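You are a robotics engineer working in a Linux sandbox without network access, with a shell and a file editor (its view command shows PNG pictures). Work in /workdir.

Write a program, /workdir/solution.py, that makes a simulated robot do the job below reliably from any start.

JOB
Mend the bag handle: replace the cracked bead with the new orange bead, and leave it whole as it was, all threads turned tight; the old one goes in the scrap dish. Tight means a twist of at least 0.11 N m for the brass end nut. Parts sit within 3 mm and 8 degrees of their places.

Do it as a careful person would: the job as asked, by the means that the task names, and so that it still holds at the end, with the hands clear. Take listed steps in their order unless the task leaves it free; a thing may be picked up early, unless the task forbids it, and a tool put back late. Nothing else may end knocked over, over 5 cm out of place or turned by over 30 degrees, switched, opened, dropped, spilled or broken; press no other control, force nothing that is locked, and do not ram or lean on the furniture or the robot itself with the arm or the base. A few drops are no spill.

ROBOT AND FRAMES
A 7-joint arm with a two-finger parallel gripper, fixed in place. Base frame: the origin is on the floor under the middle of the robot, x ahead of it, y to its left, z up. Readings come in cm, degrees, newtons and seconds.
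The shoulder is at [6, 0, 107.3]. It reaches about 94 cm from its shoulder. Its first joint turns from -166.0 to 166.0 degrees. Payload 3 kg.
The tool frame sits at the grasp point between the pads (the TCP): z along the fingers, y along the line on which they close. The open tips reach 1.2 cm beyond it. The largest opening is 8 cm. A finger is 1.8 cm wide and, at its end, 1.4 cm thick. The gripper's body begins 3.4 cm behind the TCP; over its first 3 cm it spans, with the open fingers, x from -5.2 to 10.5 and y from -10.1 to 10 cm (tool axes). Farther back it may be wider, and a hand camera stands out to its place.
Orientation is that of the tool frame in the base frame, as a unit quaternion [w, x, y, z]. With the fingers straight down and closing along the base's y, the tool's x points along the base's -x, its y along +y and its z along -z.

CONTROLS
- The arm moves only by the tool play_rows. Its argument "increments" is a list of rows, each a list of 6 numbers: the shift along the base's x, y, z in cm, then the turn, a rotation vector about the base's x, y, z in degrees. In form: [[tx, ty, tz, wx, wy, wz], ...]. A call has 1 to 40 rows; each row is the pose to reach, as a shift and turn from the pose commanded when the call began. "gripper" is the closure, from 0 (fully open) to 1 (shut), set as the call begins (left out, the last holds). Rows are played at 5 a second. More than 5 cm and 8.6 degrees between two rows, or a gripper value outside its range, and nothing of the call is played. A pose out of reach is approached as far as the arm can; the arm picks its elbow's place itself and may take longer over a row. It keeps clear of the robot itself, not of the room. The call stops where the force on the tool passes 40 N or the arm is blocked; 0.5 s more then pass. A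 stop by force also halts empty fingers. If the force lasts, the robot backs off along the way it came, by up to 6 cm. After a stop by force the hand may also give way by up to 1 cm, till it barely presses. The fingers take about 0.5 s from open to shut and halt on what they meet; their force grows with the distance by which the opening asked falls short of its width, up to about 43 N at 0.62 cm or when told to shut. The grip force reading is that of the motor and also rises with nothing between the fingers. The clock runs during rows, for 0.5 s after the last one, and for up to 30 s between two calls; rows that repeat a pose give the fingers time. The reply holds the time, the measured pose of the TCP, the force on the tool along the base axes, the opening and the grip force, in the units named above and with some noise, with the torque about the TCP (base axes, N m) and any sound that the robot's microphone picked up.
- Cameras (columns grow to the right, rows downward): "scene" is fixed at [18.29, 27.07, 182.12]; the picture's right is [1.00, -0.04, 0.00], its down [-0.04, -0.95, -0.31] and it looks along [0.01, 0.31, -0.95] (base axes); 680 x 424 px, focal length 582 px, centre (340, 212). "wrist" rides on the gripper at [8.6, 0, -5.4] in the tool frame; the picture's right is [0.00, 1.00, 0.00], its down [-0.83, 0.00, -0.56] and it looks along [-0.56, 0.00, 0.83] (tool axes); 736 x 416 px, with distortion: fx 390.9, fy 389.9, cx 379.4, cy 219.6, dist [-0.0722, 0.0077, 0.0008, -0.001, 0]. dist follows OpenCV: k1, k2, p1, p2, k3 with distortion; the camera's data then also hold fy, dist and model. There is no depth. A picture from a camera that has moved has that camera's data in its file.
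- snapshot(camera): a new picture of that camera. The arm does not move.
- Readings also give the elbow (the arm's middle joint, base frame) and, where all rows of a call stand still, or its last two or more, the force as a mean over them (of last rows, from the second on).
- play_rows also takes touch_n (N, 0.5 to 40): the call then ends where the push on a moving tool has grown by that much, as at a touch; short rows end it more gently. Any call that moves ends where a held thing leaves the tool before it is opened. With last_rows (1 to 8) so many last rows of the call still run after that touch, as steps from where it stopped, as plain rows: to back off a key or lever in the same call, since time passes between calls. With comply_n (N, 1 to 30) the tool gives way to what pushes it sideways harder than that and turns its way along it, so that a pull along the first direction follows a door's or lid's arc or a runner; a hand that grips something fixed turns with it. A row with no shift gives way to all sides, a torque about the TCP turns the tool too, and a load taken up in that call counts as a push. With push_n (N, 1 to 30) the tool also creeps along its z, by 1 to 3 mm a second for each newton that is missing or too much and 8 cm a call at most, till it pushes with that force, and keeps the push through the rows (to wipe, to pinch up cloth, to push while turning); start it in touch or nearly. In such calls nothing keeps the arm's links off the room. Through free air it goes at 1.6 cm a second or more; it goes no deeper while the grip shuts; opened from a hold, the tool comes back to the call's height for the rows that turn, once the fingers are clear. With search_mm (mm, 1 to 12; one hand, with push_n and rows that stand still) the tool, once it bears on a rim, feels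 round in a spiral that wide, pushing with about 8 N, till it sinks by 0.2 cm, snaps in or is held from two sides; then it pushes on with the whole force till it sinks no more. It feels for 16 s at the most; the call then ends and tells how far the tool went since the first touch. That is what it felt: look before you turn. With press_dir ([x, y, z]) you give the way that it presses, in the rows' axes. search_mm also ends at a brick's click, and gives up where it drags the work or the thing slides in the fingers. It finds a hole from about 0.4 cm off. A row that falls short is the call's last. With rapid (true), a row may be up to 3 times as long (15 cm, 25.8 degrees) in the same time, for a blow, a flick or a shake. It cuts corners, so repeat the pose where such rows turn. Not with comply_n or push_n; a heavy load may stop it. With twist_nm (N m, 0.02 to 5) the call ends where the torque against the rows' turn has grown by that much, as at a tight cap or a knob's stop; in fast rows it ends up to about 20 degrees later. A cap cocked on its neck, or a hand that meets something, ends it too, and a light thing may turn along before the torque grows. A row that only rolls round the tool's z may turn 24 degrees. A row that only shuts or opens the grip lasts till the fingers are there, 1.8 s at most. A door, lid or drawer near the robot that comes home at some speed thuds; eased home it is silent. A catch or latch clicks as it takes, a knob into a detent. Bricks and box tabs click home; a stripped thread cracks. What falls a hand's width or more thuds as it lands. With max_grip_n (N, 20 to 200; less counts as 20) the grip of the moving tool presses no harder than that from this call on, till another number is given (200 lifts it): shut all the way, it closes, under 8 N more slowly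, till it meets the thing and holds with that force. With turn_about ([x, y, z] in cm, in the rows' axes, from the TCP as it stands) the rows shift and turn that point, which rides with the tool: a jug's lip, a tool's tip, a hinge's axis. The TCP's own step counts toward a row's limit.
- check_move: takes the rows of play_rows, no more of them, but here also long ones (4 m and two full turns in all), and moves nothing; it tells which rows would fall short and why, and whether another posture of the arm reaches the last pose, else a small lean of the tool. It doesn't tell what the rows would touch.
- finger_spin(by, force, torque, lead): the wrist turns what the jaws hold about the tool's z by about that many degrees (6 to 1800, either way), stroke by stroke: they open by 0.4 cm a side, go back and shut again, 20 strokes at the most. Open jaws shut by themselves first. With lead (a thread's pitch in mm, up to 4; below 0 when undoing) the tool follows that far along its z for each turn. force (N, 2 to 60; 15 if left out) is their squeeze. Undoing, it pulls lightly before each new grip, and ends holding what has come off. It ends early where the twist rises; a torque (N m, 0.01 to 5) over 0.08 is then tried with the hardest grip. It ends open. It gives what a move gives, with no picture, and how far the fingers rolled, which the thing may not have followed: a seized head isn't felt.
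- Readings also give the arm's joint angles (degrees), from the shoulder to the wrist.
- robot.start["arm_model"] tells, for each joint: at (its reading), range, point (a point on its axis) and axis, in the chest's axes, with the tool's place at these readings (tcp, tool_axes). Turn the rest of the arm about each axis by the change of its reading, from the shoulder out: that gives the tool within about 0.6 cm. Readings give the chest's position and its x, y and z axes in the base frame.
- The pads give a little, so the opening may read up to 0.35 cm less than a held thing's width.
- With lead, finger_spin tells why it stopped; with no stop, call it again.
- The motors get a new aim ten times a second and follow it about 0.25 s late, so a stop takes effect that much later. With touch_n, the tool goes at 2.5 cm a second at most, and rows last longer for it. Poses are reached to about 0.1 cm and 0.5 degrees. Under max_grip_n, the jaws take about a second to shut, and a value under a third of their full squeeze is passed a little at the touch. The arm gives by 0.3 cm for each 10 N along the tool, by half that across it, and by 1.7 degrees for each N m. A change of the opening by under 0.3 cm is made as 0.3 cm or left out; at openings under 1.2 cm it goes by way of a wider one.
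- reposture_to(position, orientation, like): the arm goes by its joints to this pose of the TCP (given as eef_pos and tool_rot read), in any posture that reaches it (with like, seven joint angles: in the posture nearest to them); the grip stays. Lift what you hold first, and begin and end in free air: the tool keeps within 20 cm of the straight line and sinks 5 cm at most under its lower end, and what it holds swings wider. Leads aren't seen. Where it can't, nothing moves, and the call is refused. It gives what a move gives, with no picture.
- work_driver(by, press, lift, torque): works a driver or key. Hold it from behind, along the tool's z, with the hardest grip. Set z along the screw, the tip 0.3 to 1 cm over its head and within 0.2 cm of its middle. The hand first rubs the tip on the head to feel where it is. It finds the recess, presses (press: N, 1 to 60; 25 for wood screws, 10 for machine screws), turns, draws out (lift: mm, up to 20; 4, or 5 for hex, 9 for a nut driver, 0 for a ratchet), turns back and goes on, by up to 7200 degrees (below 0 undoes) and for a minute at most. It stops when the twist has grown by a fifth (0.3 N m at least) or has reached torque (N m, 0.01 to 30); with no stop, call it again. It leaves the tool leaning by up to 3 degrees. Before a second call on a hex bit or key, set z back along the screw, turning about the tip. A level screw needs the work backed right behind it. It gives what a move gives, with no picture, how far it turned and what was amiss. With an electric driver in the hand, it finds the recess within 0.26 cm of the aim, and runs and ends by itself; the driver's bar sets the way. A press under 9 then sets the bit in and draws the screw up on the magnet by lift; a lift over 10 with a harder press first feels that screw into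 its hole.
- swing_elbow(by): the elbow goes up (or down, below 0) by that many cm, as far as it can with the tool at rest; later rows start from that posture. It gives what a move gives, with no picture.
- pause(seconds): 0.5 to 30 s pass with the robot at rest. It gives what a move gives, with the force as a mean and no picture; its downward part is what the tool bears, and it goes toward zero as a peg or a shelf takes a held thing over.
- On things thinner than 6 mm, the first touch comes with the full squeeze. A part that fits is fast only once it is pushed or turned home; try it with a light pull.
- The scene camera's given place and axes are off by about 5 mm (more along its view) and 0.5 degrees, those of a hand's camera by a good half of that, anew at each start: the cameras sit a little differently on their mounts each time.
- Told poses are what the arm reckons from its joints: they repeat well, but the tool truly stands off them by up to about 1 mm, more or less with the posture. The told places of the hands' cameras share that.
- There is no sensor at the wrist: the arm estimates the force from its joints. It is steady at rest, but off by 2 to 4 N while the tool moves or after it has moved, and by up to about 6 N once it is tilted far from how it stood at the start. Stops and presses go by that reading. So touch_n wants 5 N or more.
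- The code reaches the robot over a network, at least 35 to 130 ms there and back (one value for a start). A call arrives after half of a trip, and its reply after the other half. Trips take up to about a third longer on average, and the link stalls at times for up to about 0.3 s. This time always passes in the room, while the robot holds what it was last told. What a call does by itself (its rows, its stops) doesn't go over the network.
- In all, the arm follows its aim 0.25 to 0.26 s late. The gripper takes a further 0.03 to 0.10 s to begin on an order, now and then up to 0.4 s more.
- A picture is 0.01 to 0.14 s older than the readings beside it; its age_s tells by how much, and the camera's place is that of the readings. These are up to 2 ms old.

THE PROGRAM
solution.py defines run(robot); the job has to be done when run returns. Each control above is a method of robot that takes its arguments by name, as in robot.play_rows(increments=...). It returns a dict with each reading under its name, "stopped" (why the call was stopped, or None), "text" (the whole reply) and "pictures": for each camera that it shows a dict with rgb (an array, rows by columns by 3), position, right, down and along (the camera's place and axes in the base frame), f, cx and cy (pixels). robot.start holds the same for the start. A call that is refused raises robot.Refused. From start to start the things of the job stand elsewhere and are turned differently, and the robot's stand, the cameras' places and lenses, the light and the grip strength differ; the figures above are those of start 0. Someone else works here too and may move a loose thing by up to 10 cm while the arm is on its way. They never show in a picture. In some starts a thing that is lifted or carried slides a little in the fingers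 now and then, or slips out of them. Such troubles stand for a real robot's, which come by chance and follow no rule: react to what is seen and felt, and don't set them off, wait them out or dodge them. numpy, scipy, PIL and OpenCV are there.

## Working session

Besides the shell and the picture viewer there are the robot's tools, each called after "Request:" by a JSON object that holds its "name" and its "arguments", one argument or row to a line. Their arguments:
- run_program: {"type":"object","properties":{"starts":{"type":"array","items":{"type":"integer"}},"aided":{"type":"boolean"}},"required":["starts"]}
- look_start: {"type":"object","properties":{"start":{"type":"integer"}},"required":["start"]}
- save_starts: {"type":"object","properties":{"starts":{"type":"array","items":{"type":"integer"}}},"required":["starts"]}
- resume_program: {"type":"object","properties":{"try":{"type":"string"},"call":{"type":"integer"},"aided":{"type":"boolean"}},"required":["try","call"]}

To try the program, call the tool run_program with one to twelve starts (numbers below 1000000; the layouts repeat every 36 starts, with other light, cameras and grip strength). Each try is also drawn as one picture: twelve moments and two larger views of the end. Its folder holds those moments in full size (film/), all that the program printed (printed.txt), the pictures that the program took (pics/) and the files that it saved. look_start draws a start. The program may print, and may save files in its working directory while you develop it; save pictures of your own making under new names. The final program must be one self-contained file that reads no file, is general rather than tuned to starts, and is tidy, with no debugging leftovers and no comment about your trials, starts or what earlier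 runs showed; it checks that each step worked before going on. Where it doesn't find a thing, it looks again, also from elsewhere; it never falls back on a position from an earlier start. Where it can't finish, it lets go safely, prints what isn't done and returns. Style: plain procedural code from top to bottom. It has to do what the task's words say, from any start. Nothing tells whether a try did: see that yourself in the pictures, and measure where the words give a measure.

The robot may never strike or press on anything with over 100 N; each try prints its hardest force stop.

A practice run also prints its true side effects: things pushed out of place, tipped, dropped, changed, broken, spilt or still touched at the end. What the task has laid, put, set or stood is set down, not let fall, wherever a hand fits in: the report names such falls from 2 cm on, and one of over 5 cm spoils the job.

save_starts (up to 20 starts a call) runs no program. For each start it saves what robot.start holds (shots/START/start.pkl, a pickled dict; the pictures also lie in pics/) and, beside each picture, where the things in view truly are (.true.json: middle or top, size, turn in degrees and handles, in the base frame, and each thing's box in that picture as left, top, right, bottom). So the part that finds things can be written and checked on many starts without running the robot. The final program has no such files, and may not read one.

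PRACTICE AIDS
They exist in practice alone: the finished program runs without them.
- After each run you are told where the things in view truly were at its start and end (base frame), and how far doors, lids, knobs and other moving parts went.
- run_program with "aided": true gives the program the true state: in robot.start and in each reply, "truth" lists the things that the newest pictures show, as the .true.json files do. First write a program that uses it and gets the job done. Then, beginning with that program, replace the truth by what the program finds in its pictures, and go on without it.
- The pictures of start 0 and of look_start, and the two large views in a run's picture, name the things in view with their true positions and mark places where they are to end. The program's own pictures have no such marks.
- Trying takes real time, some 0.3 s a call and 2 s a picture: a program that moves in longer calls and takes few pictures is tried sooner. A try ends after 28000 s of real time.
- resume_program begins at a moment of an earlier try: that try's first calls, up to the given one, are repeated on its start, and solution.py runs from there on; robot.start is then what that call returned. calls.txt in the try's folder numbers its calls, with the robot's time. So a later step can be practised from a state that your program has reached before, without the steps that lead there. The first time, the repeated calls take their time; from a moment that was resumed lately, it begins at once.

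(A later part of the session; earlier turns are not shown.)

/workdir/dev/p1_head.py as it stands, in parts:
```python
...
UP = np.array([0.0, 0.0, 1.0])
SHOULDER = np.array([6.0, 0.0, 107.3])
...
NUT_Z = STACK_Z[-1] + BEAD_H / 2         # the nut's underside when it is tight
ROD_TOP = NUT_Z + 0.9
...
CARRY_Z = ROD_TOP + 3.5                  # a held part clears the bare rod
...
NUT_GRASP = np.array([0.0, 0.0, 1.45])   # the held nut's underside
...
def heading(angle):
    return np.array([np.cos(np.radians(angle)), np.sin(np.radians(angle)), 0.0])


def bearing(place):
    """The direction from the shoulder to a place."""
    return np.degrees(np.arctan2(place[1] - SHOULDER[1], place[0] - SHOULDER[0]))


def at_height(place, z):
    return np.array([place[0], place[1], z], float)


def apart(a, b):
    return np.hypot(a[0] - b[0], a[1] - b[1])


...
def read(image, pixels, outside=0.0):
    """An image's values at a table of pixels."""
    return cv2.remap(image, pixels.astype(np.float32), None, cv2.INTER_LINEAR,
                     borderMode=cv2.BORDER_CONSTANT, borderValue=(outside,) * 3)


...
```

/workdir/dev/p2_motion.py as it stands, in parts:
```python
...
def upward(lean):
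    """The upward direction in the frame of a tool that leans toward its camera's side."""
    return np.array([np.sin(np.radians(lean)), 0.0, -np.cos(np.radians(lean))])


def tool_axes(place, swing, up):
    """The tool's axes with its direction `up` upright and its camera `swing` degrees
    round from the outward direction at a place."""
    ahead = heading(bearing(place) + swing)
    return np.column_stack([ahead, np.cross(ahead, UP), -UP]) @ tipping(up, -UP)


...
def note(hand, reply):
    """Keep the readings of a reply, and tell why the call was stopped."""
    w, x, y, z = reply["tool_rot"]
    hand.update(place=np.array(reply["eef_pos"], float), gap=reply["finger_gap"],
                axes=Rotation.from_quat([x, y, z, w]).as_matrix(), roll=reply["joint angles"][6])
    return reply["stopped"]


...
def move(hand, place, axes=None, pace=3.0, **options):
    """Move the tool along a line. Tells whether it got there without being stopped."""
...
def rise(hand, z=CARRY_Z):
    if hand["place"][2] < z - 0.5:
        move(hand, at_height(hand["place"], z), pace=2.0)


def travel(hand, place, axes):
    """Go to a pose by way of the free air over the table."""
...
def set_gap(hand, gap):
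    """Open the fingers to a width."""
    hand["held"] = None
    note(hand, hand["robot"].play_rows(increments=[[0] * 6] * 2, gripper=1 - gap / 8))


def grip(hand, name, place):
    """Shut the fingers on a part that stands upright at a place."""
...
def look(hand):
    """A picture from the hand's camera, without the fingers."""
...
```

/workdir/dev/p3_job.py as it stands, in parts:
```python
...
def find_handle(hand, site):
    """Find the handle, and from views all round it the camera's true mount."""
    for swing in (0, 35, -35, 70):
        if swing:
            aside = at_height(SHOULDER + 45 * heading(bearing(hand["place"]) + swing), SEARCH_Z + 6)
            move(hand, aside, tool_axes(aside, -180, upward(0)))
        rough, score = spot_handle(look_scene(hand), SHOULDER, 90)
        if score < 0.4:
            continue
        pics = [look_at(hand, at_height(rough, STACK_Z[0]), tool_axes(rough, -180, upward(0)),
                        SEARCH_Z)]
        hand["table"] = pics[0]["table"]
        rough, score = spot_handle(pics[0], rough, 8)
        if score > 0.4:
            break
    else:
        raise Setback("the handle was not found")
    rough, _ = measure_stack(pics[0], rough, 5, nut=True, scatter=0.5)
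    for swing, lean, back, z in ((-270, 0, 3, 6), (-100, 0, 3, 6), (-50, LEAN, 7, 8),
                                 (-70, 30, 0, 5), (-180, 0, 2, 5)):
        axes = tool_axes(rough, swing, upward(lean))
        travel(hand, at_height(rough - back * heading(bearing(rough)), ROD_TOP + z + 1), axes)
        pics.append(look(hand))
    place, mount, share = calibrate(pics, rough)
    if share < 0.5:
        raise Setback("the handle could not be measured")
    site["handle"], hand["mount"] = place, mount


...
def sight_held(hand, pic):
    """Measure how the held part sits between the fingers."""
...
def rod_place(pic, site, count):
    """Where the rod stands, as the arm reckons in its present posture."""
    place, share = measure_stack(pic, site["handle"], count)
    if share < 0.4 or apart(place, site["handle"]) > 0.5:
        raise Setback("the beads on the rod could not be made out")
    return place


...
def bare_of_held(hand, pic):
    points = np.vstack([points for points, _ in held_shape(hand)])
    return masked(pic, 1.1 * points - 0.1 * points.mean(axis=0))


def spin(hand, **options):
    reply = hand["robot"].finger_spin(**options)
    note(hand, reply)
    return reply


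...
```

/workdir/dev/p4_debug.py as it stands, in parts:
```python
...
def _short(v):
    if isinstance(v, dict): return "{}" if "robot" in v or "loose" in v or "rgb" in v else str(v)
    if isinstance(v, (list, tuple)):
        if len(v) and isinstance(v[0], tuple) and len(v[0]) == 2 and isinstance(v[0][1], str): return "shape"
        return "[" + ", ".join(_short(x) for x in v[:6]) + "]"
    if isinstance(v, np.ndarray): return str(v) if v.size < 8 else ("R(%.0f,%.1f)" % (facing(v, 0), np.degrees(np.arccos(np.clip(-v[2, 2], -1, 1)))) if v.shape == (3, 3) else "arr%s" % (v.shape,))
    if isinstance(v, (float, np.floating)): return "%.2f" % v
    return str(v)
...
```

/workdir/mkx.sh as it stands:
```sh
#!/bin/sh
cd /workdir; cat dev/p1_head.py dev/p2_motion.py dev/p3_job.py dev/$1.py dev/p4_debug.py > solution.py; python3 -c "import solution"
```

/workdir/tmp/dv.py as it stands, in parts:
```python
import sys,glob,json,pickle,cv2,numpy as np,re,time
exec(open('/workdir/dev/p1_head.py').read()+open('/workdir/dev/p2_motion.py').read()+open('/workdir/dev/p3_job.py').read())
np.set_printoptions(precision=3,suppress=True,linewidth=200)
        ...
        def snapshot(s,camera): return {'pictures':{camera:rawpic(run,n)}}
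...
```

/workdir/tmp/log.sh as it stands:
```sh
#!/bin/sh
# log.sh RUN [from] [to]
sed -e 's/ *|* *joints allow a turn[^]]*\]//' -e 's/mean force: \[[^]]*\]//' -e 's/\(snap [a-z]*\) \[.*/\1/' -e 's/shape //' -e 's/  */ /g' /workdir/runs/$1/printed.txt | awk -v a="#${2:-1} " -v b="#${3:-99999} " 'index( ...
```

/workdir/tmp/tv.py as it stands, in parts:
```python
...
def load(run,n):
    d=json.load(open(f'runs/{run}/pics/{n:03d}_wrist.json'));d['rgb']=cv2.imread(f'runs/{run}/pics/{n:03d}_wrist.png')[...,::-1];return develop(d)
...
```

Request:
{"name": "run_program", "arguments": {
  "starts": [2,29,4],
  "aided": true
}}

```text
start 2: the program ran to its end; ended at 290 s after 52 calls; force stops 0; side effects: none; picture: runs/020_start2/film.png
truly, at the start (base frame, cm): cream bead middle [35.5, 60.0, 78.3], turned 0.0 degrees; green bead middle [35.5, 60.0, 80.5], turned 0.0 degrees; orange bead middle [3.0, 53.5, 75.6], turned 0.0 degrees; green bead middle [35.5, 60.0, 84.9], turned 0.0 degrees; cream bead middle [35.5, 60.0, 87.1], turned 0.0 degrees; handle rod middle [35.5, 60.0, 81.7], turned 0.0 degrees; brass end nut middle [35.5, 60.0, 89.8], turned 0.0 degrees; cracked bead middle [35.5, 60.0, 82.7], turned 0.0 degrees; scrap dish top [26.7, 49.9, 74.5], turned -135.0 degrees; bead tray middle [7.5, 52.5, 74.5], turned 0.0 degrees
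truly, at the end (base frame, cm): cream bead middle [35.5, 60.0, 78.3], turned -1.0 degrees; green bead middle [35.5, 60.0, 80.5], turned -1.0 degrees; orange bead middle [3.0, 53.5, 75.6], turned 0.0 degrees; green bead middle [35.5, 60.0, 84.9], turned -2.0 degrees; cream bead middle [35.5, 60.0, 87.1], turned -2.0 degrees; handle rod middle [35.5, 60.0, 81.7], turned 0.0 degrees; brass end nut middle [35.5, 60.0, 89.8], turned -34.0 degrees; cracked bead middle [35.5, 60.0, 82.7], turned -1.0 degrees; scrap dish top [26.7, 49.9, 74.5], turned -135.0 degrees; scrap dish middle [26.7, 49.9, 75.3], turned -135.0 degrees; repair slip middle [44.5, 83.0, 74.0], turned 7.0 degrees; bead tray middle [7.5, 52.5, 74.5], turned 0.0 degrees; clutch bag middle [41.4, 95.6, 81.6], turned -12.0 degrees; bag handle leaflet middle [4.1, 91.2, 87.3], turned 11.0 degrees
force': 15, 'torque': 0.3} t254 [35.43 59.97 89.71] F [0.8 0.7 1.3] gap 3.02 q [60 32  4 99 -3 49 50]  mean force: [0.31, 0.46, 1.32] | fingers rolled: 200.0 | strokes: 3
#48 snap wrist [('cream b', [35.5, 60.0, 78.3], 0), ('green b', [35.5, 60.0, 80.5], 0), ('orange ', [3.0, 53.5, 75.6], 0), ('green b', [35.5, 60.0, 84.9], 0), ('cream b', [35.5, 60.0, 87.1], 0), ('handle ', [35.5, 60.0, 81.7], 0), ('brass e', [35.5, 60.0, 89.8], 0), ('cracked', [35.5, 60.0, 82.7], 0), ('scrap d', [26.7, 49.9, 74.5], None), ('scrap d', [26.7, 49.9, 75.3], 0), ('repair ', [44.5, 83.0, 74.0], 0), ('bead tr', [7.5, 52.5, 74.5], 0), ('clutch ', [41.4, 95.6, 81.6], 0), ('bag han', [4.1, 91.2, 87.3], 0)]
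RES {'by': 200, 'lead': 0.8, 'force': 15, 'torque': 0.3} [-33.0] 0, 0.0, 1.0]] | fingers rolled: 200.0 | strokes: 3
#49 finger  {'by': 200, 'lead': 0.8, 'force': 15, 'torque': 0.4} t272 [35.47 59.93 89.71] F [-1.6  0.2  0.5] gap 3.24 q [59 32  6 99 -3 49 70]  mean force: [-0.58, 0.69, 0.92] | fingers rolled: 200.0 | strokes: 2
#50 snap wrist [('cream b', [35.5, 60.0, 78.3], 0), ('green b', [35.5, 60.0, 80.5], 0), ('orange ', [3.0, 53.5, 75.6], 0), ('green b', [35.5, 60.0, 84.9], 0), ('cream b', [35.5, 60.0, 87.1], 0), ('handle ', [35.5, 60.0, 81.7], 0), ('brass e', [35.5, 60.0, 89.8], 0), ('cracked', [35.5, 60.0, 82.7], 0), ('scrap d', [26.7, 49.9, 74.5], None), ('scrap d', [26.7, 49.9, 75.3], 0), ('repair ', [44.5, 83.0, 74.0], 0), ('bead tr', [7.5, 52.5, 74.5], 0), ('clutch ', [41.4, 95.6, 81.6], 0), ('bag han', [4.1, 91.2, 87.3], 0)]
RES {'by': 200, 'lead': 0.8, 'force': 15, 'torque': 0.4} [-33.0] 0, 0.0, 1.0]] | fingers rolled: 200.0 | strokes: 2
#51 finger  {'by': 200, 'lead': 0.8, 'force': 15, 'torque': 0.6} t290 [35.4  60.04 89.67] F [0.1 0.7 1.8] gap 3.1 q [67 32 -4 99  3 49 86]  mean force: [0.08, 0.45, 1.66] | fingers rolled: 200.0 | strokes: 2
#52 snap wrist [('cream b', [35.5, 60.0, 78.3], 0), ('green b', [35.5, 60.0, 80.5], 0), ('orange ', [3.0, 53.5, 75.6], 0), ('green b', [35.5, 60.0, 84.9], 0), ('cream b', [35.5, 60.0, 87.1], 0), ('handle ', [35.5, 60.0, 81.7], 0), ('brass e', [35.5, 60.0, 89.8], 0), ('cracked', [35.5, 60.0, 82.7], 0), ('scrap d', [26.7, 49.9, 74.5], None), ('scrap d', [26.7, 49.9, 75.3], 0), ('repair ', [44.5, 83.0, 74.0], 0), ('bead tr', [7.5, 52.5, 74.5], 0), ('clutch ', [41.4, 95.6, 81.6], 0), ('bag han', [4.1, 91.2, 87.3], 0)]
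RES {'by': 200, 'lead': 0.8, 'force': 15, 'torque': 0.6} [-34.0] 0, 0.0, 1.0]] | fingers rolled: 200.0 | strokes: 2

start 29: the program ran to its end; ended at 61 s after 52 calls; force stops 0; side effects: none; picture: runs/020_start29/film.png
truly, at the start (base frame, cm): cream bead middle [45.5, 70.0, 78.3], turned 0.0 degrees; green bead middle [45.5, 70.0, 80.5], turned 0.0 degrees; orange bead middle [13.0, 63.5, 75.6], turned 0.0 degrees; green bead middle [45.5, 70.0, 84.9], turned 0.0 degrees; cream bead middle [45.5, 70.0, 87.1], turned 0.0 degrees; handle rod middle [45.5, 70.0, 81.7], turned 0.0 degrees; brass end nut middle [45.5, 70.0, 89.8], turned 0.0 degrees; cracked bead middle [45.5, 70.0, 82.7], turned 0.0 degrees; scrap dish top [34.7, 73.3, 74.5], turned 85.0 degrees; bead tray middle [17.5, 62.5, 74.5], turned 0.0 degrees
truly, at the end (base frame, cm): cream bead middle [45.5, 70.0, 78.3], turned 0.0 degrees; green bead middle [45.5, 70.0, 80.5], turned 0.0 degrees; orange bead middle [13.0, 63.5, 75.6], turned 0.0 degrees; green bead middle [45.5, 70.0, 84.9], turned 0.0 degrees; cream bead middle [45.5, 70.0, 87.1], turned 0.0 degrees; brass end nut middle [45.5, 70.0, 89.8], turned 0.0 degrees; cracked bead middle [45.5, 70.0, 82.7], turned 0.0 degrees; scrap dish top [34.7, 73.3, 74.5], turned 85.0 degrees; scrap dish middle [34.7, 73.3, 75.3], turned 85.0 degrees; repair slip middle [54.5, 93.0, 74.0], turned 7.0 degrees; bead tray middle [17.5, 62.5, 74.5], turned 0.0 degrees; clutch bag middle [51.4, 105.6, 81.6], turned -12.0 degrees; bag handle leaflet middle [15.4, 94.1, 87.3], turned -8.0 degrees
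, 78.3], 0), ('green b', [45.5, 70.0, 80.5], 0), ('orange ', [13.0, 63.5, 75.6], 0), ('green b', [45.5, 70.0, 84.9], 0), ('cream b', [45.5, 70.0, 87.1], 0), ('brass e', [45.5, 70.0, 89.8], 0), ('cracked', [45.5, 70.0, 82.7], 0), ('scrap d', [34.7, 73.3, 74.5], None), ('scrap d', [34.7, 73.3, 75.3], 0), ('repair ', [54.5, 93.0, 74.0], 0), ('bead tr', [17.5, 62.5, 74.5], 0), ('clutch ', [51.4, 105.6, 81.6], 0), ('bag han', [15.4, 94.1, 87.3], 0)]
RES {'by': 200, 'lead': 0.8, 'force': 15, 'torque': 0.3} [0.0] 0, 0.0, 1.0]] | fingers rolled: 0.0 | strokes: 0 | stopped: the jaws are shut, and hold nothing
#49 finger  {'by': 200, 'lead': 0.8, 'force': 15, 'torque': 0.4} t59 [45.14 68.77 94.9 ] F [0.1 1.8 2.1] gap 0.0 q [ 61  71  21  26 -42  91 -74] STOP the jaws are shut, and hold nothing mean force: [0.16, 1.82, 2.07] | fingers rolled: 0.0 | strokes: 0 | stopped: the jaws are shut, and hold nothing
#50 snap wrist [('cream b', [45.5, 70.0, 78.3], 0), ('green b', [45.5, 70.0, 80.5], 0), ('orange ', [13.0, 63.5, 75.6], 0), ('green b', [45.5, 70.0, 84.9], 0), ('cream b', [45.5, 70.0, 87.1], 0), ('brass e', [45.5, 70.0, 89.8], 0), ('cracked', [45.5, 70.0, 82.7], 0), ('scrap d', [34.7, 73.3, 74.5], None), ('scrap d', [34.7, 73.3, 75.3], 0), ('repair ', [54.5, 93.0, 74.0], 0), ('bead tr', [17.5, 62.5, 74.5], 0), ('clutch ', [51.4, 105.6, 81.6], 0), ('bag han', [15.4, 94.1, 87.3], 0)]
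RES {'by': 200, 'lead': 0.8, 'force': 15, 'torque': 0.4} [0.0] 0, 0.0, 1.0]] | fingers rolled: 0.0 | strokes: 0 | stopped: the jaws are shut, and hold nothing
#51 finger  {'by': 200, 'lead': 0.8, 'force': 15, 'torque': 0.6} t61 [45.14 68.77 94.9 ] F [0.1 1.8 2.1] gap 0.0 q [ 61  71  21  26 -42  91 -74] STOP the jaws are shut, and hold nothing mean force: [0.16, 1.82, 2.08] | fingers rolled: 0.0 | strokes: 0 | stopped: the jaws are shut, and hold nothing
#52 snap wrist [('cream b', [45.5, 70.0, 78.3], 0), ('green b', [45.5, 70.0, 80.5], 0), ('orange ', [13.0, 63.5, 75.6], 0), ('green b', [45.5, 70.0, 84.9], 0), ('cream b', [45.5, 70.0, 87.1], 0), ('brass e', [45.5, 70.0, 89.8], 0), ('cracked', [45.5, 70.0, 82.7], 0), ('scrap d', [34.7, 73.3, 74.5], None), ('scrap d', [34.7, 73.3, 75.3], 0), ('repair ', [54.5, 93.0, 74.0], 0), ('bead tr', [17.5, 62.5, 74.5], 0), ('clutch ', [51.4, 105.6, 81.6], 0), ('bag han', [15.4, 94.1, 87.3], 0)]
RES {'by': 200, 'lead': 0.8, 'force': 15, 'torque': 0.6} [0.0] 0, 0.0, 1.0]] | fingers rolled: 0.0 | strokes: 0 | stopped: the jaws are shut, and hold nothing

start 4: the program ran to its end; ended at 332 s after 52 calls; force stops 0; side effects: none; picture: runs/020_start4/film.png
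truly, at the start (base frame, cm): cream bead middle [60.5, 17.3, 78.3], turned -45.0 degrees; green bead middle [60.5, 17.3, 80.5], turned -45.0 degrees; orange bead middle [32.9, 35.7, 75.6], turned -45.0 degrees; green bead middle [60.5, 17.3, 84.9], turned -45.0 degrees; cream bead middle [60.5, 17.3, 87.1], turned -45.0 degrees; handle rod middle [60.5, 17.3, 81.7], turned -45.0 degrees; brass end nut middle [60.5, 17.3, 89.8], turned -45.0 degrees; cracked bead middle [60.5, 17.3, 82.7], turned -45.0 degrees; scrap dish top [42.4, 46.0, 74.5], turned -45.0 degrees; scrap dish middle [42.4, 46.0, 75.3], turned -45.0 degrees; bead tray middle [35.4, 31.8, 74.5], turned -45.0 degrees; bag handle leaflet middle [53.1, 65.6, 87.3], turned -56.0 degrees
truly, at the end (base frame, cm): cream bead middle [60.5, 17.3, 78.3], turned -46.0 degrees; green bead middle [60.5, 17.3, 80.5], turned -46.0 degrees; orange bead middle [32.9, 35.7, 75.6], turned -45.0 degrees; green bead middle [60.5, 17.3, 84.9], turned -47.0 degrees; cream bead middle [60.5, 17.3, 87.1], turned -47.0 degrees; handle rod middle [60.5, 17.3, 81.7], turned -45.0 degrees; brass end nut middle [60.5, 17.3, 89.8], turned -95.0 degrees; cracked bead middle [60.5, 17.3, 82.7], turned -46.0 degrees; scrap dish top [42.4, 46.0, 74.5], turned -45.0 degrees; repair slip middle [83.1, 27.2, 74.0], turned -38.0 degrees; bead tray middle [35.4, 31.8, 74.5], turned -45.0 degrees; scrap dish middle [42.4, 46.0, 75.3], turned -45.0 degrees; clutch bag middle [89.8, 38.3, 81.6], turned -57.0 degrees
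 F [ 1.1  1.9 -1.4] gap 3.13 q [  3  18  15 123  -7  39 -32]  mean force: [1.04, 1.76, -1.4] | fingers rolled: 200.0 | strokes: 3
#48 snap wrist [('cream b', [60.5, 17.3, 78.3], 0), ('green b', [60.5, 17.3, 80.5], 0), ('orange ', [32.9, 35.7, 75.6], 0), ('green b', [60.5, 17.3, 84.9], 0), ('cream b', [60.5, 17.3, 87.1], 0), ('handle ', [60.5, 17.3, 81.7], 0), ('brass e', [60.5, 17.3, 89.8], 0), ('cracked', [60.5, 17.3, 82.7], 0), ('scrap d', [42.4, 46.0, 74.5], None), ('repair ', [83.1, 27.2, 74.0], 0), ('bead tr', [35.4, 31.8, 74.5], 0), ('scrap d', [42.4, 46.0, 75.3], 0), ('clutch ', [89.8, 38.3, 81.6], 0)]
RES {'by': 200, 'lead': 0.8, 'force': 15, 'torque': 0.3} [-79.0] 0, 0.0, 1.0]] | fingers rolled: 200.0 | strokes: 3
#49 finger  {'by': 200, 'lead': 0.8, 'force': 15, 'torque': 0.4} t295 [60.39 17.32 89.77] F [ 0.6  0.5 -1.3] gap 3.2 q [  6  18  12 123  -6  39 -13]  mean force: [0.69, 0.47, -1.47] | fingers rolled: 200.0 | strokes: 3
#50 snap wrist [('cream b', [60.5, 17.3, 78.3], 0), ('green b', [60.5, 17.3, 80.5], 0), ('orange ', [32.9, 35.7, 75.6], 0), ('green b', [60.5, 17.3, 84.9], 0), ('cream b', [60.5, 17.3, 87.1], 0), ('handle ', [60.5, 17.3, 81.7], 0), ('brass e', [60.5, 17.3, 89.8], 0), ('cracked', [60.5, 17.3, 82.7], 0), ('repair ', [83.1, 27.2, 74.0], 0), ('bead tr', [35.4, 31.8, 74.5], 0), ('scrap d', [42.4, 46.0, 75.3], 0), ('clutch ', [89.8, 38.3, 81.6], 0)]
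RES {'by': 200, 'lead': 0.8, 'force': 15, 'torque': 0.4} [-80.0] 0, 0.0, 1.0]] | fingers rolled: 200.0 | strokes: 3
#51 finger  {'by': 200, 'lead': 0.8, 'force': 15, 'torque': 0.6} t332 [60.39 17.34 89.79] F [ 1.1  0.8 -1.6] gap 3.08 q [ 10  18   8 123  -4  39   5] STOP it turns too hard, or the strokes slip, at about 0.48 N m mean force: [1.36, 0.83, -1.52] | fingers rolled: 160.0 | strokes: 5 | stopped: it turns too hard, or the strokes slip, at about 0.48 N m
#52 snap wrist [('cream b', [60.5, 17.3, 78.3], 0), ('green b', [60.5, 17.3, 80.5], 0), ('orange ', [32.9, 35.7, 75.6], 0), ('green b', [60.5, 17.3, 84.9], 0), ('cream b', [60.5, 17.3, 87.1], 0), ('handle ', [60.5, 17.3, 81.7], 0), ('brass e', [60.5, 17.3, 89.8], 0), ('cracked', [60.5, 17.3, 82.7], 0), ('repair ', [83.1, 27.2, 74.0], 0), ('bead tr', [35.4, 31.8, 74.5], 0), ('scrap d', [42.4, 46.0, 75.3], 0), ('clutch ', [89.8, 38.3, 81.6], 0)]
RES {'by': 200, 'lead': 0.8, 'force': 15, 'torque': 0.6} [-95.0] 0, 0.0, 1.0]] | fingers rolled: 160.0 | strokes: 5 | stopped: it turns too hard, or the strokes slip, at about 0.48 N m
```

```bash
cd /workdir; for R in $(ls runs | tail -3); do echo $R; grep -E "RES|sound|calibrate|Setback|short" runs/$R/printed.txt | grep -v "snap\|finger  " | sed -e "s/'lead.*'force': 15//" -e 's/\[[-0-9., ]*\]\]* | //' | cut -c1-250; done
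```

```text
020_start2
  = calibrate [{}, {}, {}, {}, {}, {}] [35.25 59.37 74.  ] -> [[35.39 59.88 74.  ], [ 0.11  0.23 -0.17  0.26 -0.01 -0.34], 0.90]
RES {'by': -150, } [148.0] 0, 0.0, 1.0]] | fingers rolled: -150.0 | strokes: 2
RES {'by': 400, , 'torque': 0.11} [-6.0] 0, 0.0, 1.0]] | fingers rolled: 150.0 | strokes: 3 | stopped: the twist at the wrist rose to the torque asked for
RES {'by': -150, } [144.0] 0, 0.0, 1.0]] | fingers rolled: -150.0 | strokes: 2
RES {'by': 400, , 'torque': 0.17} [-20.0] 0, 0.0, 1.0]] | fingers rolled: 152.0 | strokes: 3 | stopped: the twist at the wrist rose to the torque asked for
RES {'by': -150, } [130.0] 0, 0.0, 1.0]] | fingers rolled: -150.0 | strokes: 4
RES {'by': 400, , 'torque': 0.22} [-32.0] 0, 0.0, 1.0]] | fingers rolled: 174.0 | strokes: 3 | stopped: the twist at the wrist rose to the torque asked for
RES {'by': -150, } [116.0] 0, 0.0, 1.0]] | fingers rolled: -150.0 | strokes: 3
RES {'by': 200, , 'torque': 0.05} [23.0] 0, 0.0, 1.0]] | fingers rolled: 89.0 | strokes: 3 | stopped: the twist at the wrist rose to the torque asked for
RES {'by': 200, , 'torque': 0.08} [10.0] 0, 0.0, 1.0]] | fingers rolled: 2.0 | strokes: 2 | stopped: the twist at the wrist rose to the torque asked for
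RES {'by': 200, , 'torque': 0.11} [-1.0] 0, 0.0, 1.0]] | fingers rolled: 2.0 | strokes: 2 | stopped: the twist at the wrist rose to the torque asked for
RES {'by': 200, , 'torque': 0.14} [-10.0] 0, 0.0, 1.0]] | fingers rolled: 2.0 | strokes: 2 | stopped: the twist at the wrist rose to the torque asked for
RES {'by': 200, , 'torque': 0.17} [-18.0] 0, 0.0, 1.0]] | fingers rolled: 2.0 | strokes: 2 | stopped: the twist at the wrist rose to the torque asked for
RES {'by': 200, , 'torque': 0.2} [-25.0] 0, 0.0, 1.0]] | fingers rolled: 1.0 | strokes: 2 | stopped: the twist at the wrist rose to the torque asked for
RES {'by': 200, , 'torque': 0.25} [-30.0] 0, 0.0, 1.0]] | fingers rolled: 2.0 | strokes: 2 | stopped: the twist at the wrist rose to the torque asked for
RES {'by': 200, , 'torque': 0.3} [-33.0] 0, 0.0, 1.0]] | fingers rolled: 200.0 | strokes: 3
RES {'by': 200, , 'torque': 0.4} [-33.0] 0, 0.0, 1.0]] | fingers rolled: 200.0 | strokes: 2
RES {'by': 200, , 'torque': 0.6} [-34.0] 0, 0.0, 1.0]] | fingers rolled: 200.0 | strokes: 2
020_start29
  #13 play_r 19  t20 [45.38 69.21 95.08] F [-1.3  0.5  3.2] gap 8.01 q [ 60  70  22  28 -45  89 -78]  out of reach, approached as far as the arm can: row 4 (row 4: the arm is stretched; short by 0.1 cm and 3.0 degrees) | joints allow a turn about the
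  = calibrate [{}, {}, {}, {}, {}, {}] [45.64 69.74 74.  ] -> [[45.47 69.85 74.  ], [ 0.26  0.06  0.05 -0.12  0.12 -0.16], 0.85]
#16 play_r 16  t22 [45.37 69.13 95.06] F [-2.4  0.2  0.3] gap 3.36 q [ 60  71  22  26 -44  90 -77]  out of reach, approached as far as the arm can: row 1 (row 1: the arm is stretched; short by 0.1 cm and 5.0 degrees) | joints allow a turn about the t
#17 play_r 15  t24 [45.21 68.89 94.95] F [-1.4  0.6  1.4] gap 3.36 q [ 61  71  21  25 -42  91 -75]  out of reach, approached as far as the arm can: row 1 (row 1: the arm is stretched; short by 0.3 cm and 4.0 degrees) | joints allow a turn about the t
#18 play_r 15  t25 [45.17 68.79 94.92] F [-1.1  1.9  1.1] gap 3.36 q [ 61  71  21  25 -42  91 -74]  out of reach, approached as far as the arm can: row 1 (row 1: the arm is stretched; short by 0.3 cm and 5.0 degrees) | joints allow a turn about the t
RES {'by': -150, } [0.0] 0, 0.0, 1.0]] | fingers rolled: 0.0 | strokes: 0 | stopped: the jaws are shut, and hold nothing
RES {'by': 400, , 'torque': 0.11} [0.0] 0, 0.0, 1.0]] | fingers rolled: 0.0 | strokes: 0 | stopped: the jaws are shut, and hold nothing
RES {'by': -150, } [0.0] 0, 0.0, 1.0]] | fingers rolled: 0.0 | strokes: 0 | stopped: the jaws are shut, and hold nothing
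RES {'by': 400, , 'torque': 0.17} [0.0] 0, 0.0, 1.0]] | fingers rolled: 0.0 | strokes: 0 | stopped: the jaws are shut, and hold nothing
RES {'by': -150, } [0.0] 0, 0.0, 1.0]] | fingers rolled: 0.0 | strokes: 0 | stopped: the jaws are shut, and hold nothing
RES {'by': 400, , 'torque': 0.22} [0.0] 0, 0.0, 1.0]] | fingers rolled: 0.0 | strokes: 0 | stopped: the jaws are shut, and hold nothing
RES {'by': -150, } [0.0] 0, 0.0, 1.0]] | fingers rolled: 0.0 | strokes: 0 | stopped: the jaws are shut, and hold nothing
RES {'by': 200, , 'torque': 0.05} [0.0] 0, 0.0, 1.0]] | fingers rolled: 0.0 | strokes: 0 | stopped: the jaws are shut, and hold nothing
RES {'by': 200, , 'torque': 0.08} [0.0] 0, 0.0, 1.0]] | fingers rolled: 0.0 | strokes: 0 | stopped: the jaws are shut, and hold nothing
RES {'by': 200, , 'torque': 0.11} [0.0] 0, 0.0, 1.0]] | fingers rolled: 0.0 | strokes: 0 | stopped: the jaws are shut, and hold nothing
RES {'by': 200, , 'torque': 0.14} [0.0] 0, 0.0, 1.0]] | fingers rolled: 0.0 | strokes: 0 | stopped: the jaws are shut, and hold nothing
RES {'by': 200, , 'torque': 0.17} [0.0] 0, 0.0, 1.0]] | fingers rolled: 0.0 | strokes: 0 | stopped: the jaws are shut, and hold nothing
RES {'by': 200, , 'torque': 0.2} [0.0] 0, 0.0, 1.0]] | fingers rolled: 0.0 | strokes: 0 | stopped: the jaws are shut, and hold nothing
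RES {'by': 200, , 'torque': 0.25} [0.0] 0, 0.0, 1.0]] | fingers rolled: 0.0 | strokes: 0 | stopped: the jaws are shut, and hold nothing
RES {'by': 200, , 'torque': 0.3} [0.0] 0, 0.0, 1.0]] | fingers rolled: 0.0 | strokes: 0 | stopped: the jaws are shut, and hold nothing
RES {'by': 200, , 'torque': 0.4} [0.0] 0, 0.0, 1.0]] | fingers rolled: 0.0 | strokes: 0 | stopped: the jaws are shut, and hold nothing
RES {'by': 200, , 'torque': 0.6} [0.0] 0, 0.0, 1.0]] | fingers rolled: 0.0 | strokes: 0 | stopped: the jaws are shut, and hold nothing
020_start4
  = calibrate [{}, {}, {}, {}, {}, {}] [60.07 17.46 74.  ] -> [[60.33 17.24 74.  ], [-0.34  0.12  0.27  0.03 -0.11 -0.29], 0.91]
RES {'by': -150, } [101.0] 0, 0.0, 1.0]] | fingers rolled: -150.0 | strokes: 2
RES {'by': 400, , 'torque': 0.11} [-49.0] 0, 0.0, 1.0]] | fingers rolled: 151.0 | strokes: 3 | stopped: the twist at the wrist rose to the torque asked for
RES {'by': -150, } [101.0] 0, 0.0, 1.0]] | fingers rolled: -150.0 | strokes: 2
RES {'by': 400, , 'torque': 0.17} [-64.0] 0, 0.0, 1.0]] | fingers rolled: 152.0 | strokes: 3 | stopped: the twist at the wrist rose to the torque asked for
RES {'by': -150, } [86.0] 0, 0.0, 1.0]] | fingers rolled: -150.0 | strokes: 3
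RES {'by': 400, , 'torque': 0.22} [-75.0] 0, 0.0, 1.0]] | fingers rolled: 153.0 | strokes: 3 | stopped: the twist at the wrist rose to the torque asked for
RES {'by': -150, } [73.0] 0, 0.0, 1.0]] | fingers rolled: -150.0 | strokes: 4
RES {'by': 200, , 'torque': 0.05} [-16.0] 0, 0.0, 1.0]] | fingers rolled: 90.0 | strokes: 3 | stopped: the twist at the wrist rose to the torque asked for
RES {'by': 200, , 'torque': 0.08} [-36.0] 0, 0.0, 1.0]] | fingers rolled: 46.0 | strokes: 2 | stopped: the twist at the wrist rose to the torque asked for
RES {'by': 200, , 'torque': 0.11} [-46.0] 0, 0.0, 1.0]] | fingers rolled: 2.0 | strokes: 2 | stopped: the twist at the wrist rose to the torque asked for
RES {'by': 200, , 'torque': 0.14} [-54.0] 0, 0.0, 1.0]] | fingers rolled: 2.0 | strokes: 2 | stopped: the twist at the wrist rose to the torque asked for
RES {'by': 200, , 'torque': 0.17} [-63.0] 0, 0.0, 1.0]] | fingers rolled: 2.0 | strokes: 2 | stopped: the twist at the wrist rose to the torque asked for
RES {'by': 200, , 'torque': 0.2} [-69.0] 0, 0.0, 1.0]] | fingers rolled: 2.0 | strokes: 2 | stopped: the twist at the wrist rose to the torque asked for
RES {'by': 200, , 'torque': 0.25} [-78.0] 0, 0.0, 1.0]] | fingers rolled: 157.0 | strokes: 5 | stopped: the twist at the wrist rose to the torque asked for
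RES {'by': 200, , 'torque': 0.3} [-79.0] 0, 0.0, 1.0]] | fingers rolled: 200.0 | strokes: 3
RES {'by': 200, , 'torque': 0.4} [-80.0] 0, 0.0, 1.0]] | fingers rolled: 200.0 | strokes: 3
RES {'by': 200, , 'torque': 0.6} [-95.0] 0, 0.0, 1.0]] | fingers rolled: 160.0 | strokes: 5 | stopped: it turns too hard, or the strokes slip, at about 0.48 N m
```

```bash
cd /workdir
python3 - <<'E'
import pickle,numpy as np
a=[];b=[];c=[]
for s in range(108):
    d=pickle.load(open(f'/workdir/shots/{s}/start.pkl','rb'));a.append(d['chest position']);b.append(list(d['eef_pos'])+d['joint angles'])
    w,x,y,z=d['tool_rot']
    from scipy.spatial.transform import Rotation as R
    A=R.from_quat([x,y,z,w]).as_matrix();p=d['pictures']['wrist'];c.append(np.r_[(p['position']-np.array(d['eef_pos']))@A,p['along']@A,p['f'],p['cx'],p['cy'],p['rgb'].shape[:2]])
np.set_printoptions(precision=2,suppress=True,linewidth=200)
for v in(a,b,c):print(np.min(v,0),np.max(v,0))
E
python3 - <<'E'
import re
p='/workdir/dev/p3_job.py';s=open(p).read()
s=s.replace("travel(hand, at_height(rough - back * heading(bearing(rough)), ROD_TOP + z + 1), axes)","back = max(back, apart(rough, SHOULDER) - 73)\n        travel(hand, at_height(rough - back * heading(bearing(rough)), ROD_TOP + z + 1), axes)")
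open(p,'w').write(s)
E
cat > dev/e5.py <<'E'


def run(robot):
    hand = {"robot": robot, "held": None, "mount": np.zeros(6), "table": None}
    site = {"loose": {}}
    note(hand, robot.start)
    find_handle(hand, site)
    def tr(tag):
        r = robot.snapshot(camera="wrist")
        print("RES", tag, hand["place"], _short(hand["axes"]), [(t["centre"], t["yaw"], t["tilt"], t["foot_top_z"]) for t in r["truth"] if "nut" in t["name"]])
    place = at_height(site["handle"], NUT_Z)
    axes = tool_axes(place, -180, upward(0))
    target = place - axes @ NUT_GRASP
    set_gap(hand, 3.4)
    note(hand, robot.swing_elbow(by=20))
    travel(hand, target + 3.5 * UP, axes)
    move(hand, target + 1.5 * UP, axes, pace=1.0)
    move(hand, target, axes, pace=0.6)
    tr("start")
    for _ in range(6):
        r = spin(hand, by=-1800, lead=-0.8, force=15)
        tr("undo")
        if "come off" in (r["stopped"] or ""): break
    grip(hand, "nut", hand["place"] + hand["axes"] @ (NUT_GRASP + [0, 0, .3]))
    move(hand, at_height(hand["place"], CARRY_Z), pace=0.6)
    handle = site["handle"]
    move(hand, at_height(handle, CARRY_Z) - 8 * heading(bearing(handle)))
    move(hand, hand["place"], axes)
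    note(hand, robot.swing_elbow(by=20))
    travel(hand, at_height(handle, CARRY_Z) - 2 * heading(bearing(handle)), axes)
    pic = look(hand)
    sight_held(hand, pic)
    rod = rod_place(bare_of_held(hand, pic), site, 5)
    tip = at_height(rod, ROD_TOP) - axes @ hand["held"]["at"]
    for height in (1.0, 0.3):
        move(hand, tip + height * UP, axes, pace=0.6)
    tr("above")
    move(hand, tip - 0.9 * UP, axes, pace=0.15, touch_n=6)
    tr("touch")
    hand["held"] = None
    note(hand, robot.play_rows(increments=[[0] * 6], max_grip_n=200))
    for _ in range(5):
        r = spin(hand, by=1800, lead=0.8, force=15, torque=0.18)
        tr("do")
        if r["stopped"]: break
    set_gap(hand, 4.0)
    rise(hand, CARRY_Z + 1)
    tr("end")
E
./mkx.sh e5
```

```text
[ -0.03  -0.03 107.27] [  0.03   0.03 107.32]
[-20.69 -10.05 105.27 -10.4  -38.   -17.8  109.2   -9.9   57.   -12.1 ] [ 51.43  54.49 116.14 124.3    3.9   54.7  153.    17.2   75.7  117.1 ]
[  8.47  -0.13  -5.51  -0.56  -0.     0.83 390.9  379.4  219.6  416.   736.  ] [  8.78   0.15  -5.36  -0.56   0.     0.83 390.9  379.4  219.6  416.   736.  ]
```

Request:
{"name": "run_program", "arguments": {
  "starts": [29],
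  "aided": true
}}

```text
start 29: the program ran to its end; ended at 420 s after 49 calls; force stops 0; side effects: none; picture: runs/021_start29/film.png
truly, at the start (base frame, cm): cream bead middle [45.5, 70.0, 78.3], turned 0.0 degrees; green bead middle [45.5, 70.0, 80.5], turned 0.0 degrees; orange bead middle [13.0, 63.5, 75.6], turned 0.0 degrees; green bead middle [45.5, 70.0, 84.9], turned 0.0 degrees; cream bead middle [45.5, 70.0, 87.1], turned 0.0 degrees; handle rod middle [45.5, 70.0, 81.7], turned 0.0 degrees; brass end nut middle [45.5, 70.0, 89.8], turned 0.0 degrees; cracked bead middle [45.5, 70.0, 82.7], turned 0.0 degrees; scrap dish top [34.7, 73.3, 74.5], turned 85.0 degrees; bead tray middle [17.5, 62.5, 74.5], turned 0.0 degrees
truly, at the end (base frame, cm): cream bead middle [45.5, 70.0, 78.3], turned 0.0 degrees; green bead middle [45.5, 70.0, 80.5], turned 0.0 degrees; orange bead middle [13.0, 63.5, 75.6], turned 0.0 degrees; green bead middle [45.5, 70.0, 84.9], turned 0.0 degrees; cream bead middle [45.5, 70.0, 87.1], turned 0.0 degrees; handle rod middle [45.5, 70.0, 81.7], turned 0.0 degrees; brass end nut middle [45.5, 70.0, 89.8], turned -146.0 degrees; cracked bead middle [45.5, 70.0, 82.7], turned 0.0 degrees; scrap dish middle [34.7, 73.3, 75.3], turned 85.0 degrees; repair slip middle [54.5, 93.0, 74.0], turned 7.0 degrees; bead tray middle [17.5, 62.5, 74.5], turned 0.0 degrees; clutch bag middle [51.4, 105.6, 81.6], turned -12.0 degrees; bag handle leaflet middle [15.4, 94.1, 87.3], turned -8.0 degrees
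rist [('cream b', [45.5, 70.0, 78.3], 0), ('green b', [45.5, 70.0, 80.5], 0), ('orange ', [13.0, 63.5, 75.6], 0), ('green b', [45.5, 70.0, 84.9], 0), ('cream b', [45.5, 70.0, 87.1], 0), ('handle ', [45.5, 70.0, 81.7], 0), ('brass e', [45.5, 70.0, 90.1], 0), ('cracked', [45.5, 70.0, 82.7], 0), ('scrap d', [34.7, 73.3, 74.5], None), ('scrap d', [34.7, 73.3, 75.3], 0), ('repair ', [54.5, 93.0, 74.0], 0), ('bead tr', [17.5, 62.5, 74.5], 0), ('clutch ', [51.4, 105.6, 81.6], 0), ('bag han', [15.4, 94.1, 87.3], 0)]
RES do [45.54 69.96 90.15] R(139,0.7) [([45.5, 70.0, 90.1], 161.0, 0, [88.4, 91.7])]
#45 finger  {'by': 1800, 'lead': 0.8, 'force': 15, 'torque': 0.18} t417 [45.52 69.98 90.02] F [-0.6  2.2  0. ] gap 3.0 q [63 69 -6 34  6 78 94] STOP the twist at the wrist rose to the torque asked for mean force: [-0.78, 2.26, 0.02] | fingers rolled: 1028.0 | strokes: 8 | stopped: the twist at the wrist rose to the torque asked for
#46 snap wrist [('cream b', [45.5, 70.0, 78.3], 0), ('green b', [45.5, 70.0, 80.5], 0), ('orange ', [13.0, 63.5, 75.6], 0), ('green b', [45.5, 70.0, 84.9], 0), ('cream b', [45.5, 70.0, 87.1], 0), ('handle ', [45.5, 70.0, 81.7], 0), ('brass e', [45.5, 70.0, 89.8], 0), ('cracked', [45.5, 70.0, 82.7], 0), ('scrap d', [34.7, 73.3, 74.5], None), ('scrap d', [34.7, 73.3, 75.3], 0), ('repair ', [54.5, 93.0, 74.0], 0), ('bead tr', [17.5, 62.5, 74.5], 0), ('clutch ', [51.4, 105.6, 81.6], 0), ('bag han', [15.4, 94.1, 87.3], 0)]
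RES do [45.52 69.98 90.02] R(145,0.3) [([45.5, 70.0, 89.8], -146.0, 0, [88.2, 91.5])]
#47 play_r 2 {'gripper': 0.5} t418 [45.52 69.98 90.02] F [-0.6  2.2  0. ] gap 3.98 q [63 69 -6 34  6 78 94]  mean force: [-0.6, 2.2, 0.0] | joints allow a turn about the tool's z of: [30.0, -310.0]
#48 play_r 3  t420 [45.47 69.86 93.57] F [-1.2  0.4  0.5] gap 3.98 q [62 68 -4 30  4 82 94]  joints allow a turn about the tool's z of: [20.0, 0.0]
#49 snap wrist [('cream b', [45.5, 70.0, 78.3], 0), ('green b', [45.5, 70.0, 80.5], 0), ('orange ', [13.0, 63.5, 75.6], 0), ('green b', [45.5, 70.0, 84.9], 0), ('cream b', [45.5, 70.0, 87.1], 0), ('handle ', [45.5, 70.0, 81.7], 0), ('brass e', [45.5, 70.0, 89.8], 0), ('cracked', [45.5, 70.0, 82.7], 0), ('scrap d', [34.7, 73.3, 74.5], None), ('scrap d', [34.7, 73.3, 75.3], 0), ('repair ', [54.5, 93.0, 74.0], 0), ('bead tr', [17.5, 62.5, 74.5], 0), ('clutch ', [51.4, 105.6, 81.6], 0), ('bag han', [15.4, 94.1, 87.3], 0)]
RES end [45.47 69.86 93.57] R(145,0.3) [([45.5, 70.0, 89.8], -146.0, 0, [88.2, 91.5])]
```

```bash
cd /workdir; R=$(ls -t runs | head -1); W=330 tmp/log.sh $R 1 | grep -v "snap wrist"
```

```text
 #1 snap scene
 = spot_handle [ 6. 0. 107.3] 90 -> [[45.3 70.5 74. ], 0.81]
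 #2 play_r 15 t4 [ 38.95 59.09 105.01] F [-1.1 -0.3 0.6] gap 8.01 q [ 39 26 27 89 -13 68 7]
 = spot_handle [45.3 70.5 74. ] 8 -> [[45.57 70.23 74. ], 0.85]
 = measure_stack [45.57 70.23 74. ] 5 -> [[45.64 69.75 74. ], 0.90]
 #4 play_r 13 t8 [42.03 63.47 96.12] F [-0.8 1. 1.6] gap 8.01 q [53 39 10 78 -7 64 94]
 #6 play_r 18 t12 [42.03 63.46 96.05] F [0.3 0.2 1.8] gap 8.01 q [ 37 44 33 77 -24 66 -38]
 #7 play_r 5 t13 [42.1 63.47 96.16] F [0.4 0.1 0.4] gap 8.01 q [ 34 45 37 77 -27 67 -66]
 #9 play_r 13 t16 [42.08 63.46 98.06] F [-1.2 1.2 0.2] gap 8.01 q [ 44 32 26 98 -75 49 -76]
 #11 play_r 6 t18 [42.04 63.49 95.09] F [-3. -1.9 1.3] gap 8.01 q [ 44 40 29 86 -55 63 -76]
 #13 play_r 19 t23 [42.11 63.5 95.18] F [-2. 0.2 1.7] gap 8.01 q [ 41 42 26 78 -19 64 10]
 = calibrate [{}, {}, {}, {}, {}, {}] [45.64 69.75 74. ] -> [[45.49 69.84 74.02], [ 0.27 0.09 -0.04 -0.15 0.14 -0.29], 0.87]
#15 play_r 2 {'gripper': 0.575} t24 [42.1 63.5 95.15] F [-2. 0.2 1.8] gap 3.36 q [ 41 42 26 78 -19 64 10] 
#16 swing_ {'by': 20} t26 [42.12 63.5 95.17] F [-2.5 0.5 3. ] gap 3.36 q [ 48 41 18 78 -13 63 6] out of reach, approached as far as the arm can: row 1
#17 play_r 4 t27 [45.49 69.73 93.05] F [ 0.1 -0.5 1. ] gap 3.36 q [ 55 66 15 34 -14 80 3]
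#18 play_r 3 t28 [45.45 69.87 91.24] F [-0.6 0.8 1.2] gap 3.36 q [ 55 67 15 36 -14 78 4]
#19 play_r 4 t30 [45.52 69.88 89.64] F [ 0.1 -0.3 1.6] gap 3.36 q [ 54 66 15 40 -14 75 4]
RES start [45.52 69.88 89.64] R(-120,0.3) [([45.5, 70.0, 89.8], 0.0, 0, [88.2, 91.5])]
#21 finger {'by': -1800, 'lead': -0.8, 'force': 15} t92 [45.49 69.97 89.84] F [-0.6 0. 1.9] gap 3.11 q [ 50 70 29 36 -27 78 -193] | fingers rolled: -920.0 | strokes: 6
RES undo [45.49 69.97 89.84] R(80,0.5) [([45.5, 70.0, 90.0], -167.0, 0, [88.4, 91.7])]
#23 finger {'by': -1800, 'lead': -0.8, 'force': 15} t161 [45.53 69.99 89.98] F [-0.2 0.9 1.5] gap 3.11 q [ 56 72 17 29 -16 81 -112] | fingers rolled: -815.0 | strokes: 6
RES undo [45.53 69.99 89.98] R(-4,0.7) [([45.5, 70.0, 90.2], -72.0, 0, [88.6, 91.9])]
#25 finger {'by': -1800, 'lead': -0.8, 'force': 15} t224 [45.49 70.02 90.18] F [-1. 1.3 1.6] gap 3.02 q [ 43 79 63 33 -62 85 -209] | fingers rolled: -176.0 | strokes: 7
RES undo [45.49 70.02 90.18] R(102,0.5) [([45.5, 70.0, 90.3], 107.0, 0, [88.6, 91.9])]
#27 finger {'by': -1800, 'lead': -0.8, 'force': 15} t253 [45.56 70.04 90.84] F [-1.4 0.3 -0.1] gap 2.02 q [ 47 73 42 34 -41 82 -192] STOP it has come off its thread and is still held fingers rolled: -340.0 | strokes: 3 | stopped: it has come off its thread and is still held
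RES undo [45.56 70.04 90.84] R(82,0.6) [([45.5, 70.0, 90.9], 87.0, 1, [89.3, 92.6])]
#29 play_r 3 {'gripper': 1.0, 'max_grip_n': 25} t254 [45.56 70.04 90.82] F [-1.4 0.3 -0.1] gap 2.02 q [ 47 73 42 34 -41 82 -192] 
= grip nut [45.58 70.04 89.09] -> None
 held [-0. 0. 1.73] axis lean -0.0 side 0.6
#30 play_r 4 t256 [45.49 70.06 92.66] F [-1.5 0.7 0.1] gap 2.02 q [ 49 73 42 30 -41 84 -193]
#31 play_r 4 t257 [41.58 62.84 92.48] F [-1.5 1. 1.4] gap 2.02 q [ 26 51 48 81 -40 66 -181]
#32 play_r 18 t261 [41.6 62.89 92.49] F [-2.2 1.2 1.3] gap 2.02 q [ 40 43 28 81 -21 61 -51]
#33 play_r 9 t264 [41.61 62.83 92.57] F [0.6 0.2 1.4] gap 2.02 q [ 48 41 17 82 -13 59 7]
#34 swing_ {'by': 20} t265 [41.58 62.83 92.53] F [ 0.6 -0.1 2.3] gap 2.02 q [ 48 41 17 82 -13 59 7] out of reach, approached as far as the arm can: row 1
#35 play_r 4 t266 [44.48 68.08 92.62] F [-0.9 0.4 -0.2] gap 2.02 q [ 52 56 16 55 -14 71 5]
> sight_held 
 = measure_part [44.48 68.08 90.89] [-0.01 0.01 1. ] [0.20, 0.20, 3] -> [[44.5 68.04 91.04], [0.01 0.01 1. ], 0.87]
 held [ 0.02 -0.03 1.58] axis lean -0.7 side -0.2
= measure_stack [45.49 69.84 74.02] 5 -> [[45.49 69.89 74.02], 0.84]
#37 play_r 5 t268 [45.49 69.85 91.64] F [-2.9 -0.5 -1.2] gap 2.02 q [ 55 67 15 36 -14 78 4]
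#38 play_r 3 t269 [45.5 70.01 90.99] F [-1.7 0.3 0.9] gap 2.02 q [ 55 68 15 34 -14 79 3]
RES above [45.5 70.01 90.99] R(-119,0.5) [([45.5, 70.1, 91.1], -114.0, 0, [89.4, 92.7])]
#40 play_r 10 {'touch_n': 6} t272 [45.47 69.98 90.26] F [-2.5 1.2 2.8] gap 2.02 q [ 55 67 15 37 -14 77 4] STOP stopped in row 9: the force on the tool changed by as much as was asked; the commanded pose now lies on the row's line, as far along as the tool got | stopped in row 9: the force on the tool changed by as much as was as
RES touch [45.47 69.98 90.26] R(-120,0.1) [([45.5, 70.0, 90.3], -114.0, 0, [88.7, 92.0])]
#42 play_r 1 {'max_grip_n': 200} t272 [45.47 69.98 90.26] F [-2.6 1.2 2.6] gap 2.02 q [ 55 67 15 37 -14 77 4] 
#43 finger {'by': 1800, 'lead': 0.8, 'force': 15, 'torque': 0.18} t341 [45.54 69.96 90.15] F [ 0. -0.5 0.5] gap 3.19 q [ 61 71 -2 30 2 80 101] | fingers rolled: 1180.0 | strokes: 8
RES do [45.54 69.96 90.15] R(139,0.7) [([45.5, 70.0, 90.1], 161.0, 0, [88.4, 91.7])]
#45 finger {'by': 1800, 'lead': 0.8, 'force': 15, 'torque': 0.18} t417 [45.52 69.98 90.02] F [-0.6 2.2 0. ] gap 3.0 q [63 69 -6 34 6 78 94] STOP the twist at the wrist rose to the torque asked for | fingers rolled: 1028.0 | strokes: 8 | stopped: the twist at the wrist rose to the torque asked for
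RES do [45.52 69.98 90.02] R(145,0.3) [([45.5, 70.0, 89.8], -146.0, 0, [88.2, 91.5])]
#47 play_r 2 {'gripper': 0.5} t418 [45.52 69.98 90.02] F [-0.6 2.2 0. ] gap 3.98 q [63 69 -6 34 6 78 94] 
#48 play_r 3 t420 [45.47 69.86 93.57] F [-1.2 0.4 0.5] gap 3.98 q [62 68 -4 30 4 82 94]
RES end [45.47 69.86 93.57] R(145,0.3) [([45.5, 70.0, 89.8], -146.0, 0, [88.2, 91.5])]
```

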